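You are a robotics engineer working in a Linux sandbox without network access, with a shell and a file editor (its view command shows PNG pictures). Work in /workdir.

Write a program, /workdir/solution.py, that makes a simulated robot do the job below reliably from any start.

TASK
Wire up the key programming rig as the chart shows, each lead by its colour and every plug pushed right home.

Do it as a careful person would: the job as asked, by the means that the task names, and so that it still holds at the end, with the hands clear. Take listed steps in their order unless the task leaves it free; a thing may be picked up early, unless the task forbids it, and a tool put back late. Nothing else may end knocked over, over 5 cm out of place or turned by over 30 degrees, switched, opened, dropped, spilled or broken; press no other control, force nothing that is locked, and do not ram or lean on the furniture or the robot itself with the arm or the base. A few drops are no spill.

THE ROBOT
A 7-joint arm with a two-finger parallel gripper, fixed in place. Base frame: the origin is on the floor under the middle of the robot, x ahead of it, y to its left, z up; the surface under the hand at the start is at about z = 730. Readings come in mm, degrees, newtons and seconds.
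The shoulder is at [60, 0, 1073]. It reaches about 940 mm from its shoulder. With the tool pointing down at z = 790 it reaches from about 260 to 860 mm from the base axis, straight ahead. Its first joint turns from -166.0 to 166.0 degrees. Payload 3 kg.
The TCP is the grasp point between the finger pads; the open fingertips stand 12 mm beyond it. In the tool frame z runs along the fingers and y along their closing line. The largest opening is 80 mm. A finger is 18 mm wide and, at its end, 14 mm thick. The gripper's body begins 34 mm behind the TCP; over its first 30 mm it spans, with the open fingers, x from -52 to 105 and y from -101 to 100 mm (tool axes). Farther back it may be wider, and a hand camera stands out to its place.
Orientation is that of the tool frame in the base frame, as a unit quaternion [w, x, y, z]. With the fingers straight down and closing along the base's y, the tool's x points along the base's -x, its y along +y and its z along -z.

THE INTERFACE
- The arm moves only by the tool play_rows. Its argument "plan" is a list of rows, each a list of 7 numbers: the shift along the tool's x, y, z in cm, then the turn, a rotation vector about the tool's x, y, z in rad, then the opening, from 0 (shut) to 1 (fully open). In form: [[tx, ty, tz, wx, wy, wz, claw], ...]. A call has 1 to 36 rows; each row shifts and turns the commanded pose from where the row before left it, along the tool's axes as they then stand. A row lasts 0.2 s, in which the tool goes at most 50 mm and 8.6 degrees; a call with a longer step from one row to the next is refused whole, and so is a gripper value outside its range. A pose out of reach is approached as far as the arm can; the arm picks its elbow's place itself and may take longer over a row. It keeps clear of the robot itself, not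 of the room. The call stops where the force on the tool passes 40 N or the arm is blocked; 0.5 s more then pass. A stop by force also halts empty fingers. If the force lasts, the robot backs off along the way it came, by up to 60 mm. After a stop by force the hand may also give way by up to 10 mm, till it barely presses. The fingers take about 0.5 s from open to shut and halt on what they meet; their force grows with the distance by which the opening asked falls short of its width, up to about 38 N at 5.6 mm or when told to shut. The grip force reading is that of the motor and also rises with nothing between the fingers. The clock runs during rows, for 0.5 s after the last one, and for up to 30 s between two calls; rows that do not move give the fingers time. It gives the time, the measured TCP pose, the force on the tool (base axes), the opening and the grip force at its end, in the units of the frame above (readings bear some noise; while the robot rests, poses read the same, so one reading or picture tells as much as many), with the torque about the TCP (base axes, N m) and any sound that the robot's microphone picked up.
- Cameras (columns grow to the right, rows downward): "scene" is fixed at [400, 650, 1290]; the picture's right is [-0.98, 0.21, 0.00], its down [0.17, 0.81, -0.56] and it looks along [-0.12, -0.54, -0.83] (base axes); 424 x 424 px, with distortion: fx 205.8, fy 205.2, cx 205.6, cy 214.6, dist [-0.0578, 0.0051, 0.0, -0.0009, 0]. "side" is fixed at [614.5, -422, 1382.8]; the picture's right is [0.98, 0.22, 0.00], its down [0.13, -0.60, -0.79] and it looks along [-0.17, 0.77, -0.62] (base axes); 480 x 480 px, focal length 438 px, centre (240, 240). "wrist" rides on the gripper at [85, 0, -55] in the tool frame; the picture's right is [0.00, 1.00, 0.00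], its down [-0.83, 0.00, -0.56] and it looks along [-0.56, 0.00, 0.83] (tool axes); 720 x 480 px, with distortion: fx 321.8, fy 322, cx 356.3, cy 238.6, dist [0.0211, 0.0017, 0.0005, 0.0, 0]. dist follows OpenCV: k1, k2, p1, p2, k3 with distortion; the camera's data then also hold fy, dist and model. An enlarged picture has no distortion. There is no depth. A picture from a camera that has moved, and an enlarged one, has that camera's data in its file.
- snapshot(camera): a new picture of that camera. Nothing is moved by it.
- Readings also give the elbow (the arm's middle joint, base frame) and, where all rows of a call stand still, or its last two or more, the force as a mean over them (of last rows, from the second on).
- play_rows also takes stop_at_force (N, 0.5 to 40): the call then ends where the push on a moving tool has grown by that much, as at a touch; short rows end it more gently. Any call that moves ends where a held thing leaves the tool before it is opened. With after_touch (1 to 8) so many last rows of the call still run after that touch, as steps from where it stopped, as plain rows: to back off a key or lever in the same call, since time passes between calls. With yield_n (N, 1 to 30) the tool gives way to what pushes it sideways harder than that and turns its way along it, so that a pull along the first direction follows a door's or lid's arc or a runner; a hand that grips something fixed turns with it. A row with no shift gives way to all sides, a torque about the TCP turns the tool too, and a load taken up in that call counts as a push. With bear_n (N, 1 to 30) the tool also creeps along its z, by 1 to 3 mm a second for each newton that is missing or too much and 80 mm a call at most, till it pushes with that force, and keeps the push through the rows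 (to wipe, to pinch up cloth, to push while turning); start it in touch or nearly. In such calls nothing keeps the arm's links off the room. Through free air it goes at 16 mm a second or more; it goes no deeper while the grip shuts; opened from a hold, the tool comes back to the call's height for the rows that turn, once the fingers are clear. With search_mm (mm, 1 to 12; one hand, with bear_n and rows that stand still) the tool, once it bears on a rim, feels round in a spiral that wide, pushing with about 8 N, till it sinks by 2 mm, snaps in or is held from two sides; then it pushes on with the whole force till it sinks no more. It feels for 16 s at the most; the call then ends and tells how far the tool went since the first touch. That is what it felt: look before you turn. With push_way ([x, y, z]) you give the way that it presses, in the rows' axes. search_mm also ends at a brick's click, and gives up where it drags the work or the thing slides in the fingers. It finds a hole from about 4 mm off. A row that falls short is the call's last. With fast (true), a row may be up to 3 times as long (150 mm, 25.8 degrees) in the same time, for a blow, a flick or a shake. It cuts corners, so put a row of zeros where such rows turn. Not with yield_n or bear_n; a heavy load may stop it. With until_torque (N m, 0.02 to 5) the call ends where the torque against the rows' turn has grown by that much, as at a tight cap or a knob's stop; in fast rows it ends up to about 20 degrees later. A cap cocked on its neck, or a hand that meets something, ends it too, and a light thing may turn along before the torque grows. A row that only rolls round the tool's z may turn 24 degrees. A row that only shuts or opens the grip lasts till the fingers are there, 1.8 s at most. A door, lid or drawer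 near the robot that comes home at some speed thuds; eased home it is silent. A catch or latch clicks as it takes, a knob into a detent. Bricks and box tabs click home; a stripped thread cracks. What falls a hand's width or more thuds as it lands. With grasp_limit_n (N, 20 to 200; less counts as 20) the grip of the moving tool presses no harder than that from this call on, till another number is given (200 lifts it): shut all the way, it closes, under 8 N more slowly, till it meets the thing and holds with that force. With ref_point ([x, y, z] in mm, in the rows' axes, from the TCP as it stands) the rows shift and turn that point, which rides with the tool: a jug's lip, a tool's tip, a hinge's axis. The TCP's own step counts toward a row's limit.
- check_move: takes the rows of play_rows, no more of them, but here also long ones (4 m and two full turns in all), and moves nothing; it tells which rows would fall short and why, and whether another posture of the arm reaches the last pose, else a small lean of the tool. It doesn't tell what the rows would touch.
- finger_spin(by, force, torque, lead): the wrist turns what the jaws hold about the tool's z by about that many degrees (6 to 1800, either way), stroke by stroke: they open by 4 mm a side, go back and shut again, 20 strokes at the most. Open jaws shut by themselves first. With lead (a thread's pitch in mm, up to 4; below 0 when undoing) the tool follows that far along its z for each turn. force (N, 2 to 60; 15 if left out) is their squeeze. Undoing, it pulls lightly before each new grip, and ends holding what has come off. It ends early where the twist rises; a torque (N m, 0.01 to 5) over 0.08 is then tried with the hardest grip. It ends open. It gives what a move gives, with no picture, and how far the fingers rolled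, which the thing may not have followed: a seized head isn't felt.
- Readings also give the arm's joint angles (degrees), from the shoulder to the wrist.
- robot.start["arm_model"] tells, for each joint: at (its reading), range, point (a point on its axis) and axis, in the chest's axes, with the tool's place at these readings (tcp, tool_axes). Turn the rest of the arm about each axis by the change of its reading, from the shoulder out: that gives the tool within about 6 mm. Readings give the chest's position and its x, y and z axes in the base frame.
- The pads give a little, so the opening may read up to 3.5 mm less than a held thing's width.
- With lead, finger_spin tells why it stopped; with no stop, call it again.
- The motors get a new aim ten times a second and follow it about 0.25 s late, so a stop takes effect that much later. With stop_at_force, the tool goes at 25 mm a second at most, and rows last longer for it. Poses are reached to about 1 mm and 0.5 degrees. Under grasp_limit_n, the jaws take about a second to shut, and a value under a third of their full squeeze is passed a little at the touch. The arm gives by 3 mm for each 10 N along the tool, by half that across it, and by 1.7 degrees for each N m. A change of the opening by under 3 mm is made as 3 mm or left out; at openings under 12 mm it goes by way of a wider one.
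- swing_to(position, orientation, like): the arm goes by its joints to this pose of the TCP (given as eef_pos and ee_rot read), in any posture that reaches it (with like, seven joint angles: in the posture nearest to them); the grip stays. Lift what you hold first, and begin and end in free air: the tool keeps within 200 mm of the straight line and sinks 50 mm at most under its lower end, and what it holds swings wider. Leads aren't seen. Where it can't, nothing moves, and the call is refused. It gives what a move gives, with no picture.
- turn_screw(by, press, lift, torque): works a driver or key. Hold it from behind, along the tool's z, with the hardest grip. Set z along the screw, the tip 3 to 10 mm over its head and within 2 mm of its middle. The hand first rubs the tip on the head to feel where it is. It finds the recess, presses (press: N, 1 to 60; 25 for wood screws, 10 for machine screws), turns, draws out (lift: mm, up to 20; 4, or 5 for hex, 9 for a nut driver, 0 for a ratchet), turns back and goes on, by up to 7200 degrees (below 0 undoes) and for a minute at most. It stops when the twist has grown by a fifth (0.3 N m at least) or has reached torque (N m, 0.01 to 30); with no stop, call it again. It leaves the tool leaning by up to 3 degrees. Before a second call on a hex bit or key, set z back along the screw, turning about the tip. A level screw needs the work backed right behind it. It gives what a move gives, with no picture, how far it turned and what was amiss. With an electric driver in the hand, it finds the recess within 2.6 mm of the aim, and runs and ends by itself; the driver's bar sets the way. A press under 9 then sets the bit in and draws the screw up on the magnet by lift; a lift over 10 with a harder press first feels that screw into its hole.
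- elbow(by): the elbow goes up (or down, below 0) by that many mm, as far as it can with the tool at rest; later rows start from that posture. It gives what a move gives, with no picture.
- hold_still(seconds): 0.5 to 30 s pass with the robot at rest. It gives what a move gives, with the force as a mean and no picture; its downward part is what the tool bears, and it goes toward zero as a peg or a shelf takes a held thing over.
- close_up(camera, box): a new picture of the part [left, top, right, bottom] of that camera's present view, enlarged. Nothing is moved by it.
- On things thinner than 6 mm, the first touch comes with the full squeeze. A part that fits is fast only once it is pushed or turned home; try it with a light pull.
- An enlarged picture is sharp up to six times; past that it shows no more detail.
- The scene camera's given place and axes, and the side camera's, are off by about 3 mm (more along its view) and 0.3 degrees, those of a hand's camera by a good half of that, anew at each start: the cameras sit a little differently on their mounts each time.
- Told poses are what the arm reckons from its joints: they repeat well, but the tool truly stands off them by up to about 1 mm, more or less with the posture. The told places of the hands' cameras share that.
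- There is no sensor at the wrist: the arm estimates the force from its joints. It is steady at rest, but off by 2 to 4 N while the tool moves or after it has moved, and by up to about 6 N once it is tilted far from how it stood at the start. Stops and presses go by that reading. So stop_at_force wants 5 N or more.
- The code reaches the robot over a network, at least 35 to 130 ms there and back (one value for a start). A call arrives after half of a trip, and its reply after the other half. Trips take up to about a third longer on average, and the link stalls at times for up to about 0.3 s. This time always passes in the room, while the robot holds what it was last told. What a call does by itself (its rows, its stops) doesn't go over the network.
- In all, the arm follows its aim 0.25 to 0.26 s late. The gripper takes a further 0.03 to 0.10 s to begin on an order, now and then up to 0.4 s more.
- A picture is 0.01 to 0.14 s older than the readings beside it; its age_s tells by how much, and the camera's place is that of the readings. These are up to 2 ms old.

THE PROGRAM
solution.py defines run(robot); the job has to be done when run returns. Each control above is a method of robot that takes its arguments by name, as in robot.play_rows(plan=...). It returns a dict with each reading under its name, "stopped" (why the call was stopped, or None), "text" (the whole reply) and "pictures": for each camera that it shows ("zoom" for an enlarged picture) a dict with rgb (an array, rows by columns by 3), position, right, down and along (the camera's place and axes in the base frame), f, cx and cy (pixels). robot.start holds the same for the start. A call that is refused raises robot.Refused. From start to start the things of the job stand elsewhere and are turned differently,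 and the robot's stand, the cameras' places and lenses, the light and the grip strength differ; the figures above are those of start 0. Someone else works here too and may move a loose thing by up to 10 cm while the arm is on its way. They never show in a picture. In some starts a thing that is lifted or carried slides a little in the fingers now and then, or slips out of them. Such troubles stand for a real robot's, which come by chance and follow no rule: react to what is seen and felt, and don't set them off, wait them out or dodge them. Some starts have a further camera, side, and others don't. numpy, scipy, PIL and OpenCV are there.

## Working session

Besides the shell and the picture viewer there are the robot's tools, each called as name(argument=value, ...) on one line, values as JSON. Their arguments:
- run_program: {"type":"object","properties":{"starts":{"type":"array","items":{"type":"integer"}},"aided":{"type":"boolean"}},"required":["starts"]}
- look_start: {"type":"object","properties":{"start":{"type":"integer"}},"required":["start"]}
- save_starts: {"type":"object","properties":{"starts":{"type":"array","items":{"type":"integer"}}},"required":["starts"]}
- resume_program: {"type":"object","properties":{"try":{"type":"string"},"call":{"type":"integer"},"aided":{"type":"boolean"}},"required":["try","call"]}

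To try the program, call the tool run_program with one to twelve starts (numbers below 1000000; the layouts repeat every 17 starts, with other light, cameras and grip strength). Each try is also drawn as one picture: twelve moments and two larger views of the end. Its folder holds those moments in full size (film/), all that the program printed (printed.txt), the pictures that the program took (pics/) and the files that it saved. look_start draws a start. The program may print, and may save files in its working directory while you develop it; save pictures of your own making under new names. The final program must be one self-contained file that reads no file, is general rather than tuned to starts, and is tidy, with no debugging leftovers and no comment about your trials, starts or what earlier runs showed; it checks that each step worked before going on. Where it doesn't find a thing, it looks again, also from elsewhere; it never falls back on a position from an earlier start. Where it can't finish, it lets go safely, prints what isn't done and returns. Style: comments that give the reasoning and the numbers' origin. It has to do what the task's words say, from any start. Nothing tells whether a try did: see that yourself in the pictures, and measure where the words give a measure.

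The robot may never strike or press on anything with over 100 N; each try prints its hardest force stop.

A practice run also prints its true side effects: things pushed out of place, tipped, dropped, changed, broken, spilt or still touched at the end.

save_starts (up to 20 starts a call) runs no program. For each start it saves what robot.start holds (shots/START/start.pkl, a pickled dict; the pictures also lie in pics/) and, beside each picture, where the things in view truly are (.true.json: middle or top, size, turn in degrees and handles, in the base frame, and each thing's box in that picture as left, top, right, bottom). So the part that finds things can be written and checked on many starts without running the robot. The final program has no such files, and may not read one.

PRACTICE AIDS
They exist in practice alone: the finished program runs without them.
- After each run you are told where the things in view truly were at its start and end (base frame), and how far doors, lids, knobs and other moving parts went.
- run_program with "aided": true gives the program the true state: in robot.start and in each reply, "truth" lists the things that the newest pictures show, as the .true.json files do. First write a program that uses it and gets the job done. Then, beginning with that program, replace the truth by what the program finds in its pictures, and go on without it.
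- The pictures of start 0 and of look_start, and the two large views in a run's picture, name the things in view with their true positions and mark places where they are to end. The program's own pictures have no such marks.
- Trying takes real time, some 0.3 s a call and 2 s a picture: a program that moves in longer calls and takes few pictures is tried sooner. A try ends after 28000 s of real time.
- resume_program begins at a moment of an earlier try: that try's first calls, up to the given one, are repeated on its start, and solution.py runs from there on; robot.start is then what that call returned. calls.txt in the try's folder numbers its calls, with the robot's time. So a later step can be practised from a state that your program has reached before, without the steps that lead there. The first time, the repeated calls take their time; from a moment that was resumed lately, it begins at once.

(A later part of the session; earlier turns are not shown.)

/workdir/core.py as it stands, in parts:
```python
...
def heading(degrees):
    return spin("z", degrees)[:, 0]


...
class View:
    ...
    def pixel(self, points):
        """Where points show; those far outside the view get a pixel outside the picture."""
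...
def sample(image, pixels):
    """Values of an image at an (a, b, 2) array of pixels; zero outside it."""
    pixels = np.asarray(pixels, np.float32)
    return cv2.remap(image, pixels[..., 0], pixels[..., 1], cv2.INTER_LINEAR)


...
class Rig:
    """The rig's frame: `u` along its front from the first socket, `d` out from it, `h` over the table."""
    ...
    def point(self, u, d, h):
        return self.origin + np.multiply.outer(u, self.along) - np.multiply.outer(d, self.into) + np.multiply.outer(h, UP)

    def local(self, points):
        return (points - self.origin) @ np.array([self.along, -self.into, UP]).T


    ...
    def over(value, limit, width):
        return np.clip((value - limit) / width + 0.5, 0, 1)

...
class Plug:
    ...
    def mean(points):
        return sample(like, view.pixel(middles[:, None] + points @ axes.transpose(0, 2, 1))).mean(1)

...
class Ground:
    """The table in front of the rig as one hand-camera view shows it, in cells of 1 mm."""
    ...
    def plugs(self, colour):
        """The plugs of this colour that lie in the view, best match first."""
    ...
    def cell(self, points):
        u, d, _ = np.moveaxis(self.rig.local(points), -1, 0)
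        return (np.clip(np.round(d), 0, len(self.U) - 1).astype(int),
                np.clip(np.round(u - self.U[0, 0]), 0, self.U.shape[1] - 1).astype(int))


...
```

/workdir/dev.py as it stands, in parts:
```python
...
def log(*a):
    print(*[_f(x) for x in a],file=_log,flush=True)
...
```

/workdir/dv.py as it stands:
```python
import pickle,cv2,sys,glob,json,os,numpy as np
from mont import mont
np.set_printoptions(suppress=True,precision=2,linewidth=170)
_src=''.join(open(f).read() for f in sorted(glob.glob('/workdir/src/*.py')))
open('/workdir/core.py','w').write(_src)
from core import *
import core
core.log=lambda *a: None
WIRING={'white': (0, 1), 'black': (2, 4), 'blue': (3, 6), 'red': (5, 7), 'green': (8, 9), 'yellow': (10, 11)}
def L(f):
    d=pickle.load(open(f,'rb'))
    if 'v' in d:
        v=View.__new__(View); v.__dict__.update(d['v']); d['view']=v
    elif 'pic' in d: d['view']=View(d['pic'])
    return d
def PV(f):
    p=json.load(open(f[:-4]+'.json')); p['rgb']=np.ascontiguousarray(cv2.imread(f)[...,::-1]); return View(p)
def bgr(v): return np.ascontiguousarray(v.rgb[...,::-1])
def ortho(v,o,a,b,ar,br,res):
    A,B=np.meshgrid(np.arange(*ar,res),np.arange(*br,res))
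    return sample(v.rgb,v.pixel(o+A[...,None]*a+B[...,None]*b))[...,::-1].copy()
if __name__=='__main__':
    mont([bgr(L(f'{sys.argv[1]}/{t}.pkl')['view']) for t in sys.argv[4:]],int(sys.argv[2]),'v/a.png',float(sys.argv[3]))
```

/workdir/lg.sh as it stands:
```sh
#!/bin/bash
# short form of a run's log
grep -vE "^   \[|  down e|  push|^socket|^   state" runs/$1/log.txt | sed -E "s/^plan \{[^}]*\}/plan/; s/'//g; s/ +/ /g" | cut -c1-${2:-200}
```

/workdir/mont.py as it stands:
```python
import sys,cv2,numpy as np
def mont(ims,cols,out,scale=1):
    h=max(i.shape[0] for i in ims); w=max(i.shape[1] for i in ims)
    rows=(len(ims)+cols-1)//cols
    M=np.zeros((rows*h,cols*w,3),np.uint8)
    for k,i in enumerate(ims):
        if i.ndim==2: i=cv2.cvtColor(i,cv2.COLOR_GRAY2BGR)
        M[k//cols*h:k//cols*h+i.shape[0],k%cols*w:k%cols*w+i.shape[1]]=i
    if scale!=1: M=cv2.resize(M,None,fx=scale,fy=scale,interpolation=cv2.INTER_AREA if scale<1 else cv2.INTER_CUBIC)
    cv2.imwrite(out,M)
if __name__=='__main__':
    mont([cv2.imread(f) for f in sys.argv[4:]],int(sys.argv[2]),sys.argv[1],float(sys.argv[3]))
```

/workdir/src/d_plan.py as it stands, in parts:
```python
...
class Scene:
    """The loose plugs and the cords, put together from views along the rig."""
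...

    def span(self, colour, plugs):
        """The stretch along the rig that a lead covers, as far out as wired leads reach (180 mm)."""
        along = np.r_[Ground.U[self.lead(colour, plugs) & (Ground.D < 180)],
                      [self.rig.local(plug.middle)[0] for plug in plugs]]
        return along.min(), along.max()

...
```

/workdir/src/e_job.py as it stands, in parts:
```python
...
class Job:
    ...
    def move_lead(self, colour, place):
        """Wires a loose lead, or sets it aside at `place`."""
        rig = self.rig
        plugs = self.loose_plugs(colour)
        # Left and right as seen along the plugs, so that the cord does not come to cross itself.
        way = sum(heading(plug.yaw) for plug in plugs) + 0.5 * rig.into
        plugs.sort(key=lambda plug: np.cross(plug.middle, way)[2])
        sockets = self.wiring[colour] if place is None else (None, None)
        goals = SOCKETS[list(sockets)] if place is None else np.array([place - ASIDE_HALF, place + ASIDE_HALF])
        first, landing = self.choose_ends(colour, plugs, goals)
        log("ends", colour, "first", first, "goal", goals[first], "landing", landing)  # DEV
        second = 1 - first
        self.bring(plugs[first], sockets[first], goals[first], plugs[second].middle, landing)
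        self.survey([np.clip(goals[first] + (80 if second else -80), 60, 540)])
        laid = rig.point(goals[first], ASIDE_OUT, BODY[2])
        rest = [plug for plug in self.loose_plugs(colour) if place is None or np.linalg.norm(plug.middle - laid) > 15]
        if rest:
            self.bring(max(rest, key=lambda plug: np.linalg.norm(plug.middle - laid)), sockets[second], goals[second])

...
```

View /workdir/v/a.png

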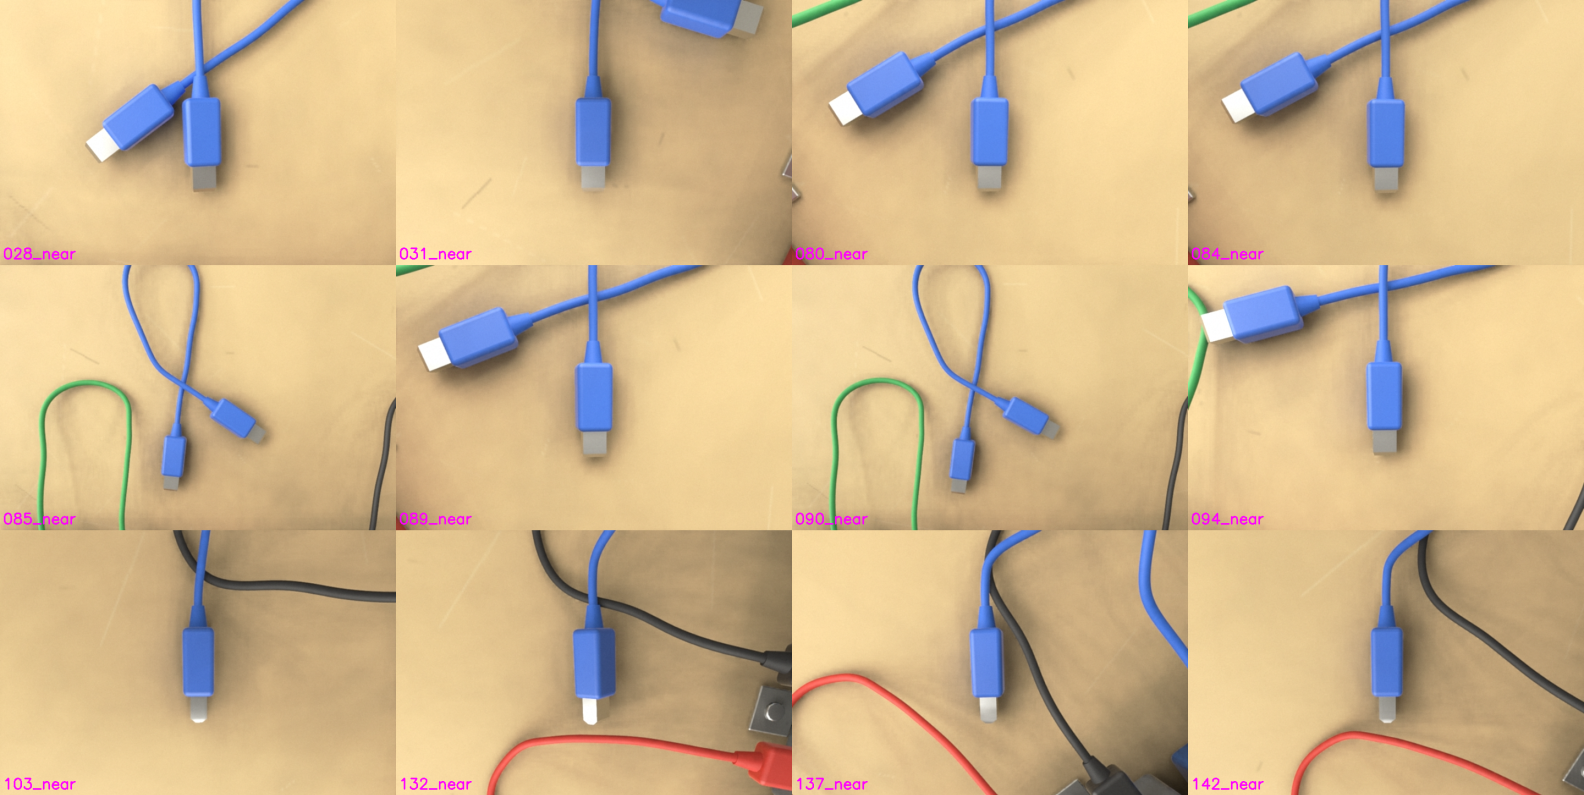

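```bash
cd /workdir && ./lg.sh 017_start2 150 | grep -vE "swing e|resync|^held" | head -75
```

```text
guess [280. 560. 730.] 45 0.68
rig [279.4 564.6 729.9] 45.05 True [ 0.5 -1.9 0.8] last 715
chart [[whi whi bla blu bla red blu red gre gre yel yel, 66], [, 0]]
plan 57.68 [[red, 630.0], [yellow, None], [blue, 330.0], [green, None], [white, None], [black, None], [blue, None], [red, None]]
ends red first 1 goal 655.0 landing None
pick red [558. 174.3 7.6] -1.05 1.0 cost 0.0 twist 0.0 open 27.2 pitch 10
pick red [517.1 162.7 7.6] 55.95 1.0 cost 0.0 twist 0.0 open 27.2 pitch 10
plan 28.76 [[yellow, None], [blue, 330.0], [green, None], [white, None], [black, None], [blue, None], [red, None]]
ends yellow first 0 goal 494.1 landing 556.1
pick yellow [309.3 54.2 7.6] -26.05 1.0 cost 1.0 twist 10.0 open 30.64 pitch 10
 truth over [556.6 65.6 380.1] 90 [1103.0, 1118.0] hand [556.8 70.4 390.1]
 truth over [572.8 138.5 104.1] 6 [805.0, 863.0] hand [556.8 70.4 390.1]
pick yellow [578.1 149.3 7.6] -47.05 1.0 cost 0.99 twist 0.0 open 27.2 pitch 10
plan 28.78 [[blue, 330.0], [green, None], [white, None], [black, None], [blue, None], [red, None]]
ends blue first 0 goal 305.0 landing None
pick blue [408.3 81.8 7.6] -15.05 1.0 cost 0.0 twist 0.0 open 27.2 pitch 10
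pick blue [441. 97.6 7.6] -31.05 1.0 cost 0.0 twist 0.0 open 27.2 pitch 10
plan 0.0 [[green, None], [white, None], [black, None], [blue, None], [red, None]]
ends green first 0 goal 392.9 landing 454.9
pick green [-40. 93.4 7.6] -14.05 1.0 cost 0.48 twist 0.0 open 27.2 pitch 10
 truth over [455.5 54.9 381.1] 90 [1104.0, 1119.0] hand [454.9 70.6 390.2]
 truth over [451.8 137.7 100.1] 3 [793.0, 866.0] hand [454.9 70.6 390.2]
pick green [470.8 152.7 7.6] -54.05 1.0 cost 0.0 twist 0.0 open 27.2 pitch 10
TROUBLE the green plug does not go into socket 10
pick green [459.7 89.9 7.6] -51.05 1.0 cost 3.0 twist 30.0 open 40.25 pitch 10
plan 0.0 [[white, None], [black, None], [blue, None], [red, None]]
ends white first 0 goal 0.0 landing 62.0
pick white [207.6 106.5 7.6] 3.95 1.0 cost 0.0 twist 0.0 open 27.2 pitch 10
 truth over [ 62.3 64.5 381.1] 90 [1103.0, 1119.0] hand [ 61.8 70.2 390.1]
 truth over [ 66.5 135.2 109.1] 4 [813.0, 866.0] hand [ 61.8 70.2 390.1]
pick white [ 70.7 156.3 7.6] -46.05 1.0 cost 1.88 twist 0.0 open 27.2 pitch 10
TROUBLE the white plug lies on its side
pick white [ 65.1 152. 7.6] -46.05 1.0 cost 0.94 twist 0.0 open 27.2 pitch 10
TROUBLE the white plug lies on its side
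pick white [ 55.7 149. 7.6] -34.05 1.0 cost 0.0 twist 0.0 open 27.2 pitch 10
TROUBLE the white plug lies on its side
pick white [ 61.3 148.8 7.6] -33.05 1.0 cost 0.59 twist 0.0 open 27.2 pitch 10
TROUBLE the white plug lies on its side
plan 0.0 [[black, None], [blue, None], [red, None]]
ends black first 1 goal 210.4 landing None
pick black [157.7 79.5 7.6] -11.05 0.97 cost 0.0 twist 0.0 open 27.2 pitch 10
pick black [117.4 62.1 7.6] 33.95 0.74 cost 4.0 twist -30.0 open 40.25 pitch 10
plan 0.0 [[blue, None], [red, None]]
ends blue first 0 goal 154.0 landing None
pick blue [305. 93.5 7.6] 2.95 1.0 cost 0.02 twist 0.0 open 27.2 pitch 10
pick blue [307.8 98.4 7.6] -59.05 1.0 cost 3.0 twist 20.0 open 34.86 pitch 10
plan 0 [[red, None]]
ends red first 1 goal 350.9 landing 260.9
pick red [653. 94.9 7.6] -5.05 1.0 cost 0.0 twist 0.0 open 27.2 pitch 10
pick red [252. 156.4 7.6] 56.95 1.0 cost 0.28 twist 0.0 open 27.2 pitch 10
pick white [ 57.6 170. 7.6] -38.05 1.0 cost 0.0 twist 0.0 open 27.2 pitch 10
TROUBLE the white plug lies on its side
pick white [ 64.4 195.1 7.6] -45.05 1.0 cost 0.0 twist 0.0 open 27.2 pitch 10
TROUBLE the white plug lies on its side
pick white [ 68.4 198.7 7.6] -45.05 1.0 cost 0.0 twist 0.0 open 27.2 pitch 10
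TROUBLE the white plug lies on its side
pick white [ 54.1 200.9 7.6] -44.05 1.0 cost 0.0 twist 0.0 open 27.2 pitch 10
TROUBLE the white plug lies on its side
pick white [ 57.4 203.7 7.6] -44.05 1.0 cost 0.0 twist 0.0 open 27.2 pitch 10
TROUBLE the white plug lies on its side
pick white [ 41.8 201.7 7.6] -41.05 1.0 cost 0.0 twist 0.0 open 27.2 pitch 10
TROUBLE the white plug lies on its side
pick white [ 47.5 199.5 7.6] -39.05 1.0 cost 0.0 twist 0.0 open 27.2 pitch 10
TROUBLE what the fingers found is not the white plug
pick white [ 49.4 200.2 7.6] -40.05 1.0 cost 0.0 twist 0.0 open 27.2 pitch 10
TROUBLE what the fingers found is not the white plug
 seated 0 out 0.25 score 0.86 colour 1.0
 seated 2 out 0.0 score 0.72 colour 1.0
 seated 3 out 0.25 score 0.8 colour 1.0
 seated 4 out 0.25 score 0.72 colour 1.0
 seated 5 out 0.25 score 0.79 colour 1.0
 seated 6 out 0.5 score 0.81 colour 1.0
 seated 7 out 0.5 score 0.79 colour 1.0
 seated 8 out 0.25 score 0.75 colour 1.0
 seated 9 out 0.5 score 0.73 colour 0.55
```

```bash
cd /workdir && grep -E -B3 "snag e" runs/017_start1/log.txt | cut -c1-420 | grep -vE "^   \[|^--"; echo; n=$(grep -n "does not go into" runs/017_start2/log.txt | cut -d: -f1); sed -n "$((n-38)),$((n))p" runs/017_start2/log.txt | grep -vE "^   \[" | cut -c1-130; head -3 runs/017_start1/calls.txt; awk '$0 ~ /47[0-9]\.[0-9] s/' runs/017_start1/calls.txt | cut -c1-200
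```

```text
pick blue [311.4 124.6   7.6] 56.0 1.0 cost 0.0 twist 0.0 open 27.2 pitch 10
   down e [ 0.2  0.2 -0. ] F [1.1, -1.5, -0.2] o 27.1 0.1 j [7, 33, 16, 134, 7, 13, -87] []
   snag e [0. 0. 0.] F [-0.1, -2.6, 1.2] o 21.4 5.7 j [7, 32, 16, 134, 7, 13, -87] ['stops so far: 1, the hardest at 40 N', 'stopped in row 1: the force on the tool passed its limit at 40 N (the readings are from after the stop); the commanded pose is now the measured one']
tug blue [339. 144.   5.] 57.02 cost 2.71 from target 2.03
   blocked e [0. 0. 0.] F [1.1, -1.8, 2.7] o 18.7 0.0 j [17, 31, 5, 134, 6, 14, -88] ['stops so far: 1, the hardest at 40 N', "stopped in row 9: the force on the tool changed by as much as was asked; the commanded pose now lies on the row's line, as far along as the tool got"]
   snag e [0. 0. 0.] F [1.1, -1.8, 2.7] o 18.7 0.0 j [17, 31, 5, 134, 6, 14, -88] ['stops so far: 1, the hardest at 40 N', "stopped in row 9: the force on the tool changed by as much as was asked; the commanded pose now lies on the row's line, as far along as the tool got"]
pick red [603.7  96.5   7.6] 1.0 0.98 cost 0.46 twist 0.0 open 27.2 pitch 10
   blocked e [0. 0. 0.] F [0.8, -0.6, 2.5] o 27.1 0.0 j [0, 48, 3, 99, 11, 27, -54] ['stops so far: 1, the hardest at 40 N', "stopped in row 10: the force on the tool changed by as much as was asked; the commanded pose now lies on the row's line, as far along as the tool got"]
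   snag e [0. 0. 0.] F [0.8, -0.6, 2.5] o 27.1 0.0 j [0, 48, 3, 99, 11, 27, -54] ['stops so far: 1, the hardest at 40 N', "stopped in row 10: the force on the tool changed by as much as was asked; the commanded pose now lies on the row's line, as far along as the tool got"]

  push 26.6 depth 21.62 F 15.84 side [-2.7  4.3]  None
  push 30.53 depth 24.17 F 19.37 side [-3.4  5.2]  None
  push 33.48 depth 27.07 F 19.02 side [-3.1  6.1]  None
  push 36.53 depth 28.82 F 24.75 side [-3.4  7.7]  None
  push 38.03 depth 29.24 F 25.95 side [-2.8  7.5]  None
  push 39.53 depth 29.65 F 28.78 side [-1.8  8. ]  None
  push 41.03 depth 29.68 F 32.6 side [-1.9  8.6]  None
held [-3.7 -0.3  9.1] 9.74 -> [-3.7 -0.1  8.9] 10.56 share 0.94
socket 9 [-0.4  0.3  0.4]
  push 5.94 depth 5.43 F 2.9 side [ 0.1 -0.9]  None
  push 12.94 depth 12.65 F 3.25 side [-1.4  0.1]  None
  push 19.94 depth 17.99 F 6.5 side [-1.6 -1. ]  None
  push 26.47 depth 21.24 F 16.19 side [-3.1  1.8]  None
  push 30.3 depth 25.01 F 18.31 side [-4.   4.4]  None
  push 33.55 depth 27.61 F 18.95 side [-4.3  5.1]  None
  push 36.62 depth 29.0 F 25.03 side [-4.8  6.4]  None
  push 38.12 depth 29.49 F 27.71 side [-5.3  8.7]  None
  push 39.62 depth 29.76 F 29.84 side [-4.1  7.2]  None
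  push 41.12 depth 29.94 F 33.44 side [-4.8  7.6]  None
  push 6.38 depth 5.8 F 0.78 side [-1.8 -5. ]  None
  push 13.38 depth 13.36 F 3.46 side [-1.1 -3. ]  None
  push 20.38 depth 18.53 F 6.01 side [-1.9 -2.3]  None
  push 27.05 depth 21.98 F 16.26 side [-3.   1.2]  None
  push 30.86 depth 24.95 F 18.81 side [-3.7  1.9]  None
  push 33.97 depth 27.64 F 18.81 side [-3.3  3.2]  None
  push 37.08 depth 29.32 F 24.32 side [-4.3  5.3]  None
  push 38.66 depth 29.46 F 26.16 side [-4.6  5.5]  None
  push 40.16 depth 29.87 F 31.81 side [-5.4  6.6]  None
  push 41.66 depth 30.11 F 34.79 side [-3.9  7.5]  None
  push 5.73 depth 2.26 F 9.4 side [-0.9 -0.8]  None
  push 11.45 depth 2.24 F 27.51 side [-1.2  5.4]  None
  push 5.95 depth 2.71 F 9.62 side [0.7 1.7]  None
  push 11.62 depth 2.73 F 27.51 side [-0.9  7.7]  None
  push 5.73 depth 2.44 F 8.06 side [0.1 1.4]  None
  push 11.82 depth 2.52 F 25.6 side [-0.2  5.8]  None
TROUBLE the green plug does not go into socket 10
1 2.4 s play_rows
2 2.5 s snapshot
3 3.7 s play_rows
318 470.2 s swing_to
319 472.5 s play_rows
320 472.6 s close_up
321 475.2 s play_rows
322 477.8 s play_rows
323 478.7 s play_rows
324 479.7 s play_rows
```

```bash
cd /workdir && python3 - <<'E'
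from dv import *
import re
lines=open('runs/017_start2/log.txt').read().split('\n')
idx=[i for i,l in enumerate(lines) if l.startswith('pick white')]
sel=[re.search(r'\[(\d+_\w+)\]',lines[i-1]).group(1) for i in idx]
fs=sorted(os.path.basename(f)[:-4] for f in glob.glob('runs/017_start2/*.pkl'))
k=fs.index(sel[1])
sel=[fs[k-1],fs[k],fs[k+1],fs[fs.index(sel[-1])-1],sel[-1],fs[fs.index(sel[-1])+1]]
n=[i for i,l in enumerate(lines) if 'does not go into' in l][0]
sel+=[m.group(1) for l in lines[n-45:n] for m in [re.search(r'\[(\d+_(hand|socket|h0))\]',l)] if m][-6:]
ims=[]
for t in sel:
    im=bgr(L(f'runs/017_start2/{t}.pkl')['view']); cv2.putText(im,t,(5,470),0,.9,(255,0,255),2); ims.append(im)
mont(ims,4,'v/a.png',0.55)
E
```

```text
(no output)
```

View /workdir/v/a.png

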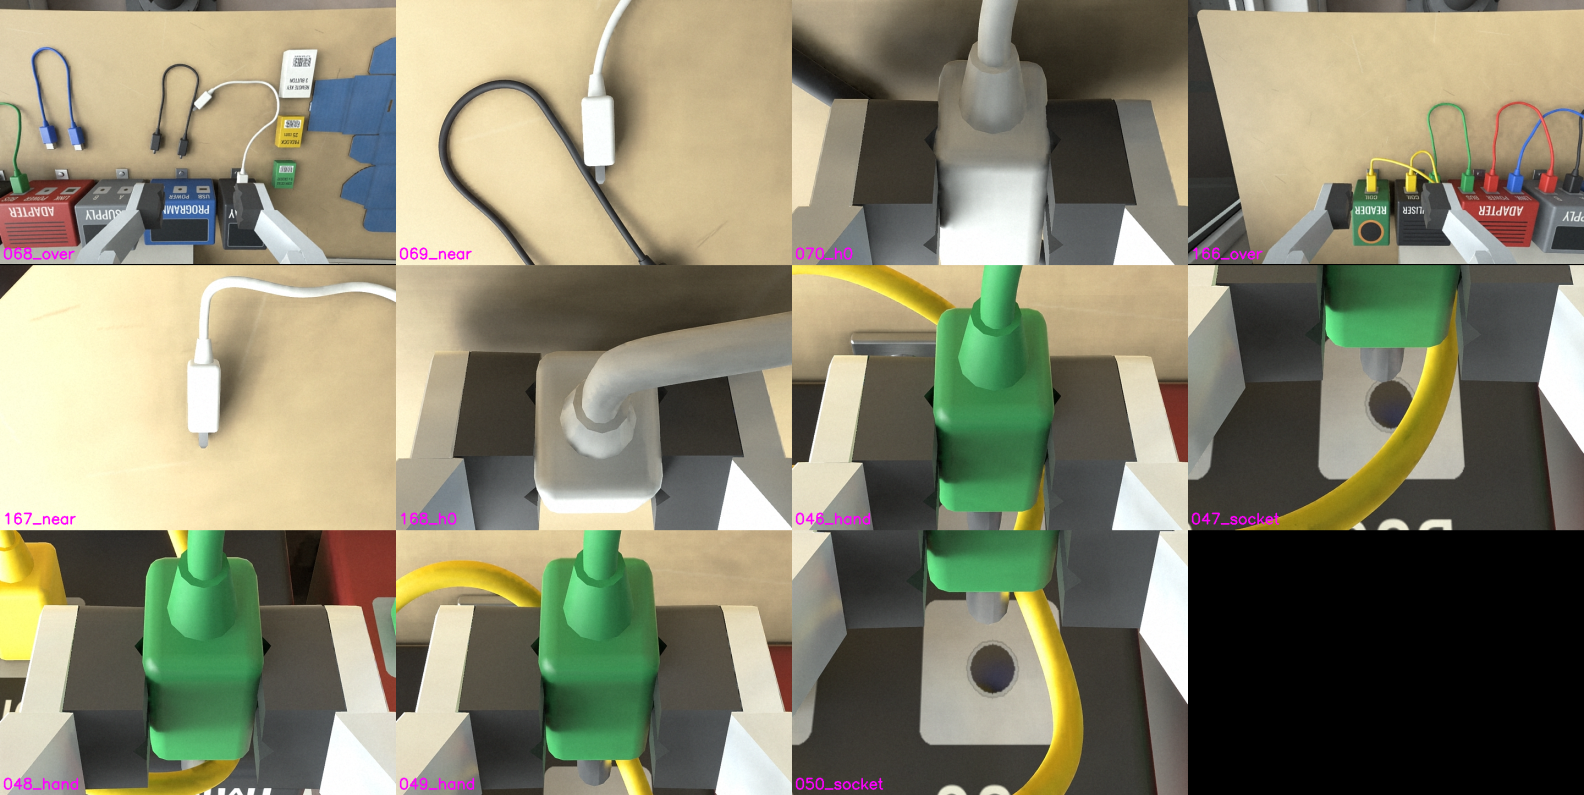

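```bash
cd /workdir && cat > seq.py <<'E'
# pictures between the nth "ends COLOUR" and the next plan: seq.py RUN COLOUR nth [tags]
from dv import *
import re
def seq(run,colour,nth=0,tags='over|near'):
    lines=open(f'runs/{run}/log.txt').read().split('\n')
    a=[i for i,l in enumerate(lines) if l.startswith('ends '+colour)][nth]
    b=min([i for i,l in enumerate(lines) if i>a and l.startswith('plan')]+[len(lines)])
    print(run,[l for l in lines[a:b] if l.startswith(('ends','pick'))])
    return [f'runs/{run}/{m.group(1)}.pkl' for l in lines[a:b] for m in [re.search(r'\[(\d+_(%s))\]'%tags,l)] if m]
def top(f,u0,u1,s=1.2):
    d=L(f); rig=Rig(d['rig']['origin'],d['rig']['yaw'])
    im=ortho(d['view'],rig.point(0,0,5),rig.along,-rig.into,(u0,u1),(-30,290),1/s); cv2.putText(im,f.split('/')[1][4:]+' '+os.path.basename(f)[:-4],(5,im.shape[0]-8),0,.5,(255,0,255),1); return im
if __name__=='__main__':
    ims=[]
    for run,c,u in (('017_start2','yellow',530),('017_start6','yellow',530),('017_start1','yellow',530),('017_start7','yellow',530),('017_start7','white',60),('017_start6','white',60),('017_start7','green',430),('017_start6','green',430)):
        fs=seq(run,c,0,'over'); ims.append(top(fs[0],u-160,u+160))
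    mont(ims,4,'v/a.png',1)
E
python3 seq.py | cut -c1-260
```

```text
017_start2 ['ends yellow first 0 goal 494.1 landing 556.1', 'pick yellow [309.3  54.2   7.6] -26.05 1.0 cost 1.0 twist 10.0 open 30.64 pitch 10', 'pick yellow [578.1 149.3   7.6] -47.05 1.0 cost 0.99 twist 0.0 open 27.2 pitch 10']
017_start6 ['ends yellow first 1 goal 565.2 landing 503.2', 'pick yellow [348.6 100.5   7.6] -8.06 0.88 cost 0.0 twist 0.0 open 27.2 pitch 21', 'pick yellow [482.7 144.8   7.6] 49.94 0.96 cost 1.05 twist 0.0 open 27.2 pitch 10']
017_start1 ['ends yellow first 1 goal 565.2 landing 503.2', 'pick yellow [310.2  91.1   7.6] -29.0 0.98 cost 0.0 twist 0.0 open 27.2 pitch 10', 'pick yellow [536.3 131.3   7.6] 30.0 0.96 cost 0.0 twist 0.0 open 27.2 pitch 10']
017_start7 ['ends yellow first 0 goal 655.0 landing 717.0', 'pick yellow [233.9 156.9   7.6] -10.97 0.95 cost 4.11 twist 0.0 open 27.2 pitch 10', 'pick yellow [735.8 148.    7.6] -36.97 1.0 cost 0.0 twist 0.0 open 27.2 pitch 10']
017_start7 ['ends white first 1 goal 70.0 landing 8.0', 'pick white [258.3  69.8   7.6] -9.97 1.0 cost 0.0 twist 0.0 open 27.2 pitch 10', 'pick white [-40.7 137.4   7.6] 58.03 1.0 cost 0.0 twist 0.0 open 27.2 pitch 10']
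017_start6 ['ends white first 1 goal 70.0 landing 8.0', 'pick white [250.5 126.8   7.6] -27.06 0.97 cost 0.0 twist 0.0 open 27.2 pitch 10', 'pick white [-36.6 128.    7.6] 59.94 1.0 cost 0.0 twist 0.0 open 27.2 pitch 10']
017_start7 ['ends green first 0 goal 392.9 landing 454.9', 'pick green [-24.  106.4   7.6] 0.03 1.0 cost 0.0 twist 0.0 open 27.2 pitch 10', 'pick green [495.2 136.    7.6] -59.97 1.0 cost 1.34 twist 0.0 open 27.2 pitch 10']
017_start6 ['ends green first 0 goal 392.9 landing 454.9', 'pick green [-17.7  93.2   7.6] -19.06 1.0 cost 0.0 twist 0.0 open 27.2 pitch 10', 'pick green [473.1 158.9   7.6] -54.06 1.0 cost 0.0 twist 0.0 open 27.2 pitch 10']
```

View /workdir/v/a.png

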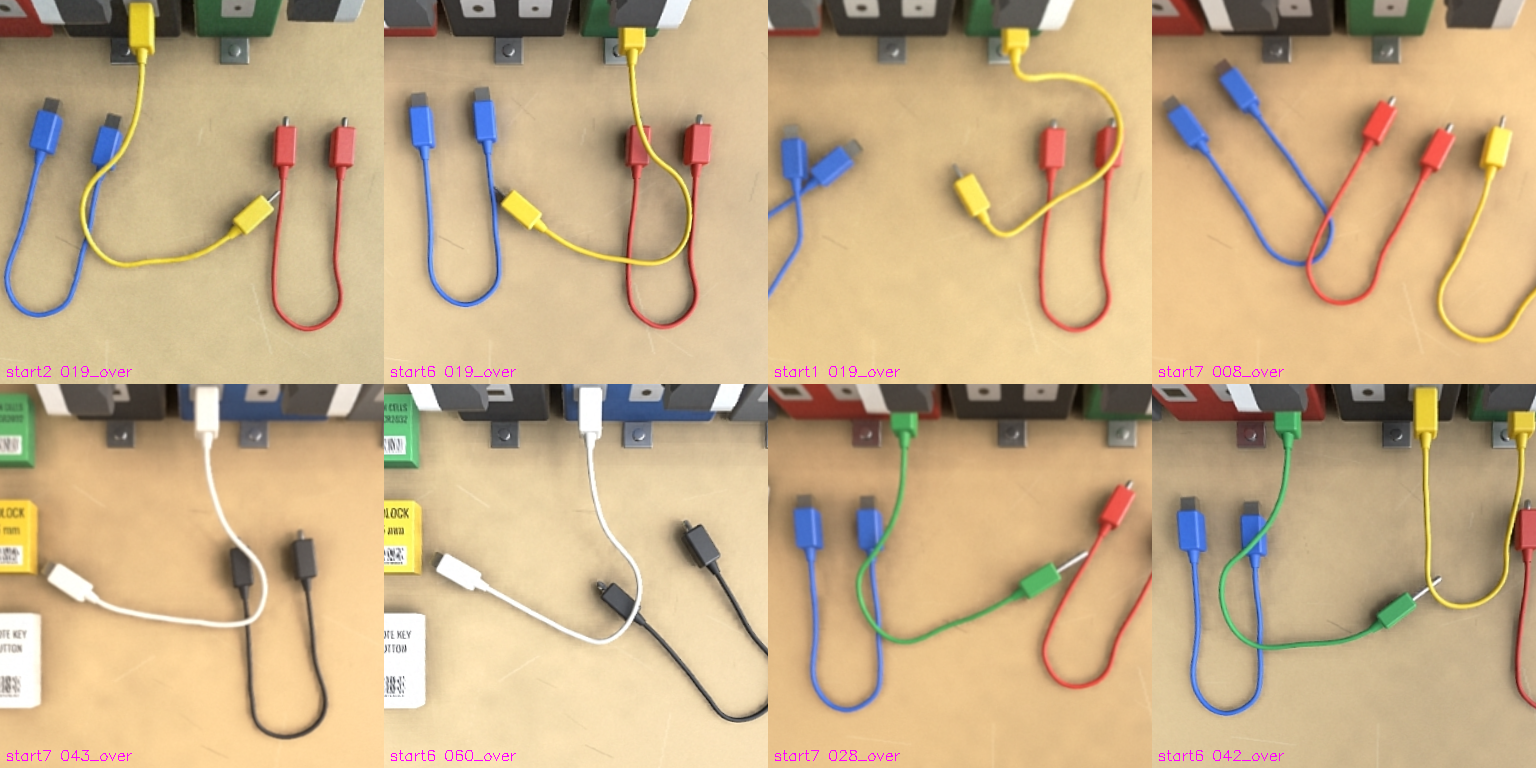

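```bash
cd /workdir && python3 - <<'E'
from seq import *
ims=[]
for run,rng in (('017_start2',(19,45)),('017_start6',(42,140))):
    out=[]
    for f in sorted(glob.glob(f'runs/{run}/*over.pkl')):
        n=int(os.path.basename(f)[:3]); d=L(f); rig=Rig(d['rig']['origin'],d['rig']['yaw'])
        if rng[0]<n<rng[1] and rig.local(d['pos'])[0]>370: out.append(top(f,370,690))
    ims+=out[:4] if run.endswith('2') else out[-4:]
mont(ims,4,'v/a.png',1)
E
./lg.sh 017_start6 150 | grep -E "^ends|^pick|^plan" | tail -8
```

```text
plan 0.0 [[blue, None], [red, None]]
ends blue first 0 goal 154.0 landing None
pick blue [303. 93.9 7.6] 2.94 1.0 cost 0.01 twist 0.0 open 27.2 pitch 10
pick blue [302.6 99. 7.6] -59.06 1.0 cost 7.29 twist 30.0 open 40.25 pitch 10
plan 0 [[red, None]]
ends red first 1 goal 350.9 landing 260.9
pick red [629.6 92.7 7.6] -5.06 1.0 cost 0.0 twist 0.0 open 27.2 pitch 18
pick red [251.2 154.2 7.6] 58.94 1.0 cost 0.85 twist 0.0 open 27.2 pitch 10
```

View /workdir/v/a.png

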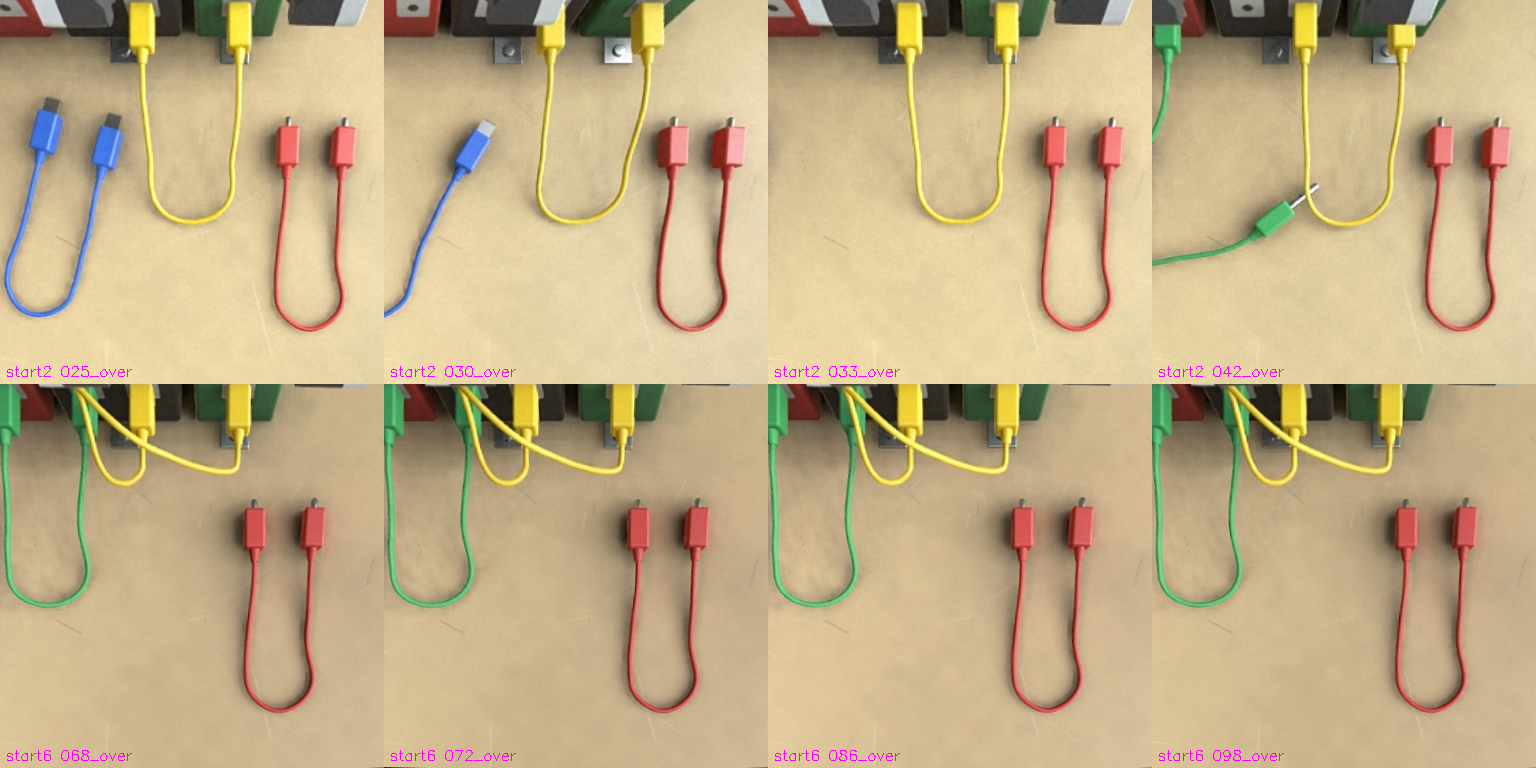

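```bash
cd /workdir && grep -E "blocked e|snag e|short e" runs/01[3457]*/log.txt | cut -c1-150; python3 - <<'E'
from seq import *
lines=open('runs/017_start1/log.txt').read().split('\n')
i=[i for i,l in enumerate(lines) if l.startswith('pick red [603.7')][0]
print(lines[i-8:i])
fs=sorted(glob.glob('runs/017_start1/*.pkl'))
ims=[]
for n in (77,78,79,80,107,108,109,110):
    im=bgr(L(fs[n-1])['view']); cv2.putText(im,os.path.basename(fs[n-1]),(5,470),0,.9,(255,0,255),2); ims.append(im)
mont(ims,4,'v/a.png',.6)
E
```

```text
runs/013_start10/log.txt:   blocked e [0. 0. 0.] F [3.5, 1.0, -1.2] o 40.0 0.1 j [45, 28, -8, 144, 30, -1, -6] ["stopped in row 10: the force on the t
runs/014_start10/log.txt:   blocked e [0. 0. 0.] F [2.9, -0.3, -0.9] o 40.3 0.3 j [74, 25, -22, 152, -46, -4, 86] ["stopped in row 9: the force on the
runs/014_start10/log.txt:   snag e [0. 0. 0.] F [2.9, -0.3, -0.9] o 40.3 0.3 j [74, 25, -22, 152, -46, -4, 86] ["stopped in row 9: the force on the to
runs/014_start7/log.txt:   short e [3.1 0.8 1.3] F [-0.2, -0.1, 0.8] o 27.3 0.1 j [41, 42, -34, 116, 45, 25, -12] []
runs/014_start7/log.txt:   snag e [3.1 0.8 1.3] F [-0.2, -0.1, 0.8] o 27.3 0.1 j [41, 42, -34, 116, 45, 25, -12] []
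runs/014_start7/log.txt:   short e [3.1 0.6 0.6] F [-0.4, 0.5, 0.9] o 26.8 0.0 j [34, 38, -29, 120, 38, 20, -8] []
runs/014_start7/log.txt:   snag e [3.1 0.6 0.6] F [-0.4, 0.5, 0.9] o 26.8 0.0 j [34, 38, -29, 120, 38, 20, -8] []
runs/014_start7/log.txt:   short e [3.3 1.1 1.6] F [-1.4, -0.4, -0.5] o 18.7 0.0 j [36, 36, -30, 123, 37, 26, -5] []
runs/014_start7/log.txt:   snag e [3.3 1.1 1.6] F [-1.4, -0.4, -0.5] o 18.7 0.0 j [36, 36, -30, 123, 37, 26, -5] []
runs/014_start7/log.txt:   short e [ 2.9  1.7 -0. ] F [-0.7, 0.9, 1.3] o 27.3 0.0 j [15, 31, -12, 127, 17, 13, -2] []
runs/014_start7/log.txt:   snag e [ 2.9  1.7 -0. ] F [-0.7, 0.9, 1.3] o 27.3 0.0 j [15, 31, -12, 127, 17, 13, -2] []
runs/014_start7/log.txt:   short e [ 3.1  1.1 -0. ] F [0.5, -0.3, 1.6] o 18.3 0.1 j [15, 28, -11, 130, 14, 18, -2] []
runs/014_start7/log.txt:   snag e [ 3.1  1.1 -0. ] F [0.5, -0.3, 1.6] o 18.3 0.1 j [15, 28, -11, 130, 14, 18, -2] []
runs/017_start1/log.txt:   snag e [0. 0. 0.] F [-0.1, -2.6, 1.2] o 21.4 5.7 j [7, 32, 16, 134, 7, 13, -87] ['stops so far: 1, the hardest at 40 N', 's
runs/017_start1/log.txt:   blocked e [0. 0. 0.] F [1.1, -1.8, 2.7] o 18.7 0.0 j [17, 31, 5, 134, 6, 14, -88] ['stops so far: 1, the hardest at 40 N', 
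runs/017_start1/log.txt:   snag e [0. 0. 0.] F [1.1, -1.8, 2.7] o 18.7 0.0 j [17, 31, 5, 134, 6, 14, -88] ['stops so far: 1, the hardest at 40 N', "st
runs/017_start1/log.txt:   blocked e [0. 0. 0.] F [0.8, -0.6, 2.5] o 27.1 0.0 j [0, 48, 3, 99, 11, 27, -54] ['stops so far: 1, the hardest at 40 N', "
runs/017_start1/log.txt:   snag e [0. 0. 0.] F [0.8, -0.6, 2.5] o 27.1 0.0 j [0, 48, 3, 99, 11, 27, -54] ['stops so far: 1, the hardest at 40 N', "sto
['   [105_over] t 629.5 real 762', '   [106_over] t 631.5 real 764', '   [107_over] t 633.6 real 765', "   swing e [-0.5  0.5 -0.3] F [0.2, -0.3, -3.8] o 40.1 0.1 j [18, 29, -10, 90, -7, 78, -34] ['stops so far: 1, the hardest at 40 N']", "plan {'red': [597.0, 665.0]} 0 [['red', None]]", '   state t 636.3 seated [0, 1, 2, 3, 4, 8, 9, 10, 11]', 'ends red first 0 goal 252.4 landing 314.4', '   [108_near] t 637.8 real 768']
```

View /workdir/v/a.png

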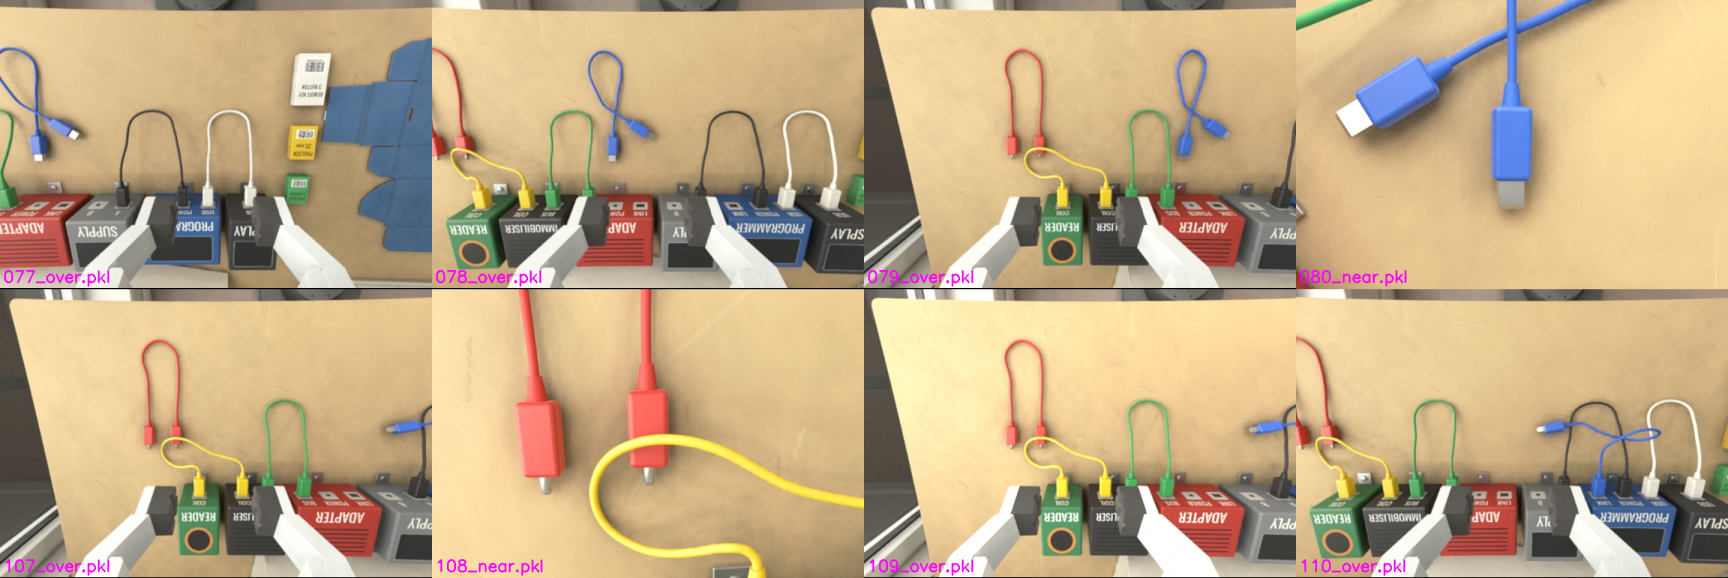

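```bash
cd /workdir && python3 - <<'E'
p='src/d_plan.py'; s=open(p).read()
s=s.replace('''    def span(self, colour, plugs):
''','''    def turning(self, plug):
        """By how many degrees a plug's cord bends counterclockwise, as far as it can be followed: 250 mm at most."""
        ridge = cv2.GaussianBlur(self.masks[plug.colour].astype(np.float32), (0, 0), 1.5)
        point, yaw, turns = plug.middle - 34 * heading(plug.yaw), plug.yaw + 180, np.arange(-40, 41, 5)
        for _ in range(50):
            # Looking 15 mm ahead bridges the gap where another cord crosses.
            ahead = point + np.multiply.outer(np.arange(3, 16, 3), [heading(yaw + turn) for turn in turns])
            score = ridge[self.cell(ahead)].mean(0) - np.abs(turns) / 300
            if score.max() < 0.15:
                break
            yaw += turns[score.argmax()]
            point = point + 5 * heading(yaw)
        return yaw - plug.yaw - 180

    def span(self, colour, plugs):
''')
open(p,'w').write(s)
p='src/e_job.py'; s=open(p).read()
s=s.replace('''        # Left and right as seen along the plugs, so that the cord does not come to cross itself.
        way = sum(heading(plug.yaw) for plug in plugs) + 0.5 * rig.into
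        plugs.sort(key=lambda plug: np.cross(plug.middle, way)[2])
''','''        # The left plug is the one whose cord bends counterclockwise; the other way round, the cord would get a loop.
        plugs.sort(key=lambda plug: rig.local(plug.middle)[0] - self.scene.turning(plug))
''')
open(p,'w').write(s)
E
cat > t29.py <<'E'
from seq import *
for run in sys.argv[1:]:
    lines=open(f'runs/{run}/log.txt').read().split('\n'); out=[]
    for i,l in enumerate(lines):
        if l.startswith('ends '):
            c=l.split()[1]
            fs=[m.group(1) for k in lines[:i] for m in [re.search(r'\[(\d+_over)\]',k)] if m][-3:]
            ds=[L(f'runs/{run}/{f}.pkl') for f in fs]; rig=Rig(ds[0]['rig']['origin'],ds[0]['rig']['yaw'])
            sc=Scene([Ground(d['view'],rig) for d in ds])
            ps=sorted(sc.plugs[c][:2],key=lambda p:rig.local(p.middle)[0])
            out.append(f"{c[:3]}"+''.join(f" {rig.local(p.middle)[0]:.0f}:{sc.turning(p):.0f}" for p in ps))
    print(run,' | '.join(out))
E
python3 t29.py 017_start1 017_start2 017_start7 017_start6; grep -n -B6 -m2 "lies on its side" runs/017_start2/log.txt | grep -E "\[|rig" | cut -c1-80; grep -n "^rig" runs/017_start2/log.txt; awk '$2>435 && $2<470' runs/017_start2/calls.txt | tr '\n' ';'
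```

```text
017_start1 red 508:-25 555:-25 | yel 266:60 311:130 | blu 395:-240 424:240 | gre -0:-5 51:0 | whi 209:5 242:-5 | bla 98:0 151:0 | blu 312:-245 357:240 | blu 311:-250 357:245 | blu 310:-255 360:250 | blu 302:-260 367:255 | red 606:185 653:-185 | red 603:180 652:-180 | red 603:185 650:-185
017_start2 red 507:5 559:0 | yel 311:180 358:-185 | blu 410:185 460:-180 | gre -39:185 10:-180 | whi 208:180 260:-175 | bla 109:0 159:0 | blu 306:175 357:-180 | red 609:180 653:-185
017_start7 yel 237:15 286:10 | blu 402:180 443:-185 | gre -24:0 28:0 | whi 208:185 259:-165 | bla 98:0 150:0 | blu 305:180 356:-180 | red 560:175 608:-180 | yel 657:185 704:-190
017_start6 red 526:180 574:-180 | yel 298:180 350:-180 | blu 403:185 454:-180 | gre -17:180 32:-180 | whi 204:180 250:-175 | bla 96:0 159:0 | bla 94:0 161:0 | blu 304:180 356:-180 | red 581:175 629:-180
203-   [068_over] t 472.1 real 699
204-   swing e [0.2 0.2 0.3] F [-1.0, 2.1, -0.2] o 40.0 0.1 j [60, 3, 3, 126, 6,
205-   [069_near] t 476.2 real 701
206-pick white [ 70.7 156.3   7.6] -46.05 1.0 cost 1.88 twist 0.0 open 27.2 pitc
207-   down e [-0.  -0.1 -0.1] F [0.6, -0.1, -0.3] o 27.4 0.3 j [84, 26, -16, 14
208-   [070_h0] t 482.2 real 706
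213-   swing e [0.3 0.4 0.5] F [0.8, 1.1, -1.3] o 40.3 0.0 j [18, 12, -4, 115, -
214-   state t 500.7 seated [0, 8, 9, 10, 11]
215-   [074_near] t 503.6 real 725
216-pick white [ 65.1 152.    7.6] -46.05 1.0 cost 0.94 twist 0.0 open 27.2 pitc
217-   down e [-0.2 -0.1  0. ] F [-0.9, -0.2, 0.6] o 27.4 0.0 j [80, 26, -12, 14
218-   [075_h0] t 509.7 real 729
2:rig [279.4 564.6 729.9] 45.05 True [ 0.5 -1.9  0.8] last 715
313 444.1 s play_rows;314 446.5 s play_rows;315 449.0 s hold_still;316 449.1 s snapshot;317 454.5 s play_rows;318 455.2 s play_rows;319 455.3 s close_up;320 456.5 s play_rows;321 456.5 s close_up;322 458.6 s close_up;323 459.8 s play_rows;324 460.8 s play_rows;325 461.7 s play_rows;326 463.3 s play_rows;327 464.6 s play_rows;328 465.8 s play_rows;329 466.9 s play_rows;330 468.1 s play_rows;331 469.1 s play_rows;
```

```bash
cd /workdir && python3 - <<'E'
from seq import *
ims=[]
for run in ('017_start1','017_start2','017_start7'):
    ds=[L(f) for f in sorted(glob.glob(f'runs/{run}/*over.pkl'))[:3]]; rig=Rig(ds[0]['rig']['origin'],ds[0]['rig']['yaw'])
    gs=[Ground(d['view'],rig) for d in ds]
    off=np.array([np.where(g.seen,np.abs(Ground.U-rig.local(g.view.o)[0]),1e4) for g in gs]).argmin(0)
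    rgb=np.take_along_axis(np.array([sample(g.view.rgb,g.view.pixel(g.points)) for g in gs]),off[None,...,None],0)[0][...,::-1]
    m=np.zeros(rgb.shape,np.float32)
    for c,col in dict(red=(0,0,255),green=(0,255,0),blue=(255,80,0),yellow=(0,255,255),white=(255,255,255),black=(255,0,255)).items():
        m+=np.take_along_axis(np.array([g.maps[c] for g in gs]),off[None],0)[0][...,None]*col
    ims+=[np.ascontiguousarray(rgb[:,100:850]),np.clip(m,0,255).astype(np.uint8)[:,100:850].copy()]
mont(ims,2,'v/a.png',1)
E
```

```text
(no output)
```

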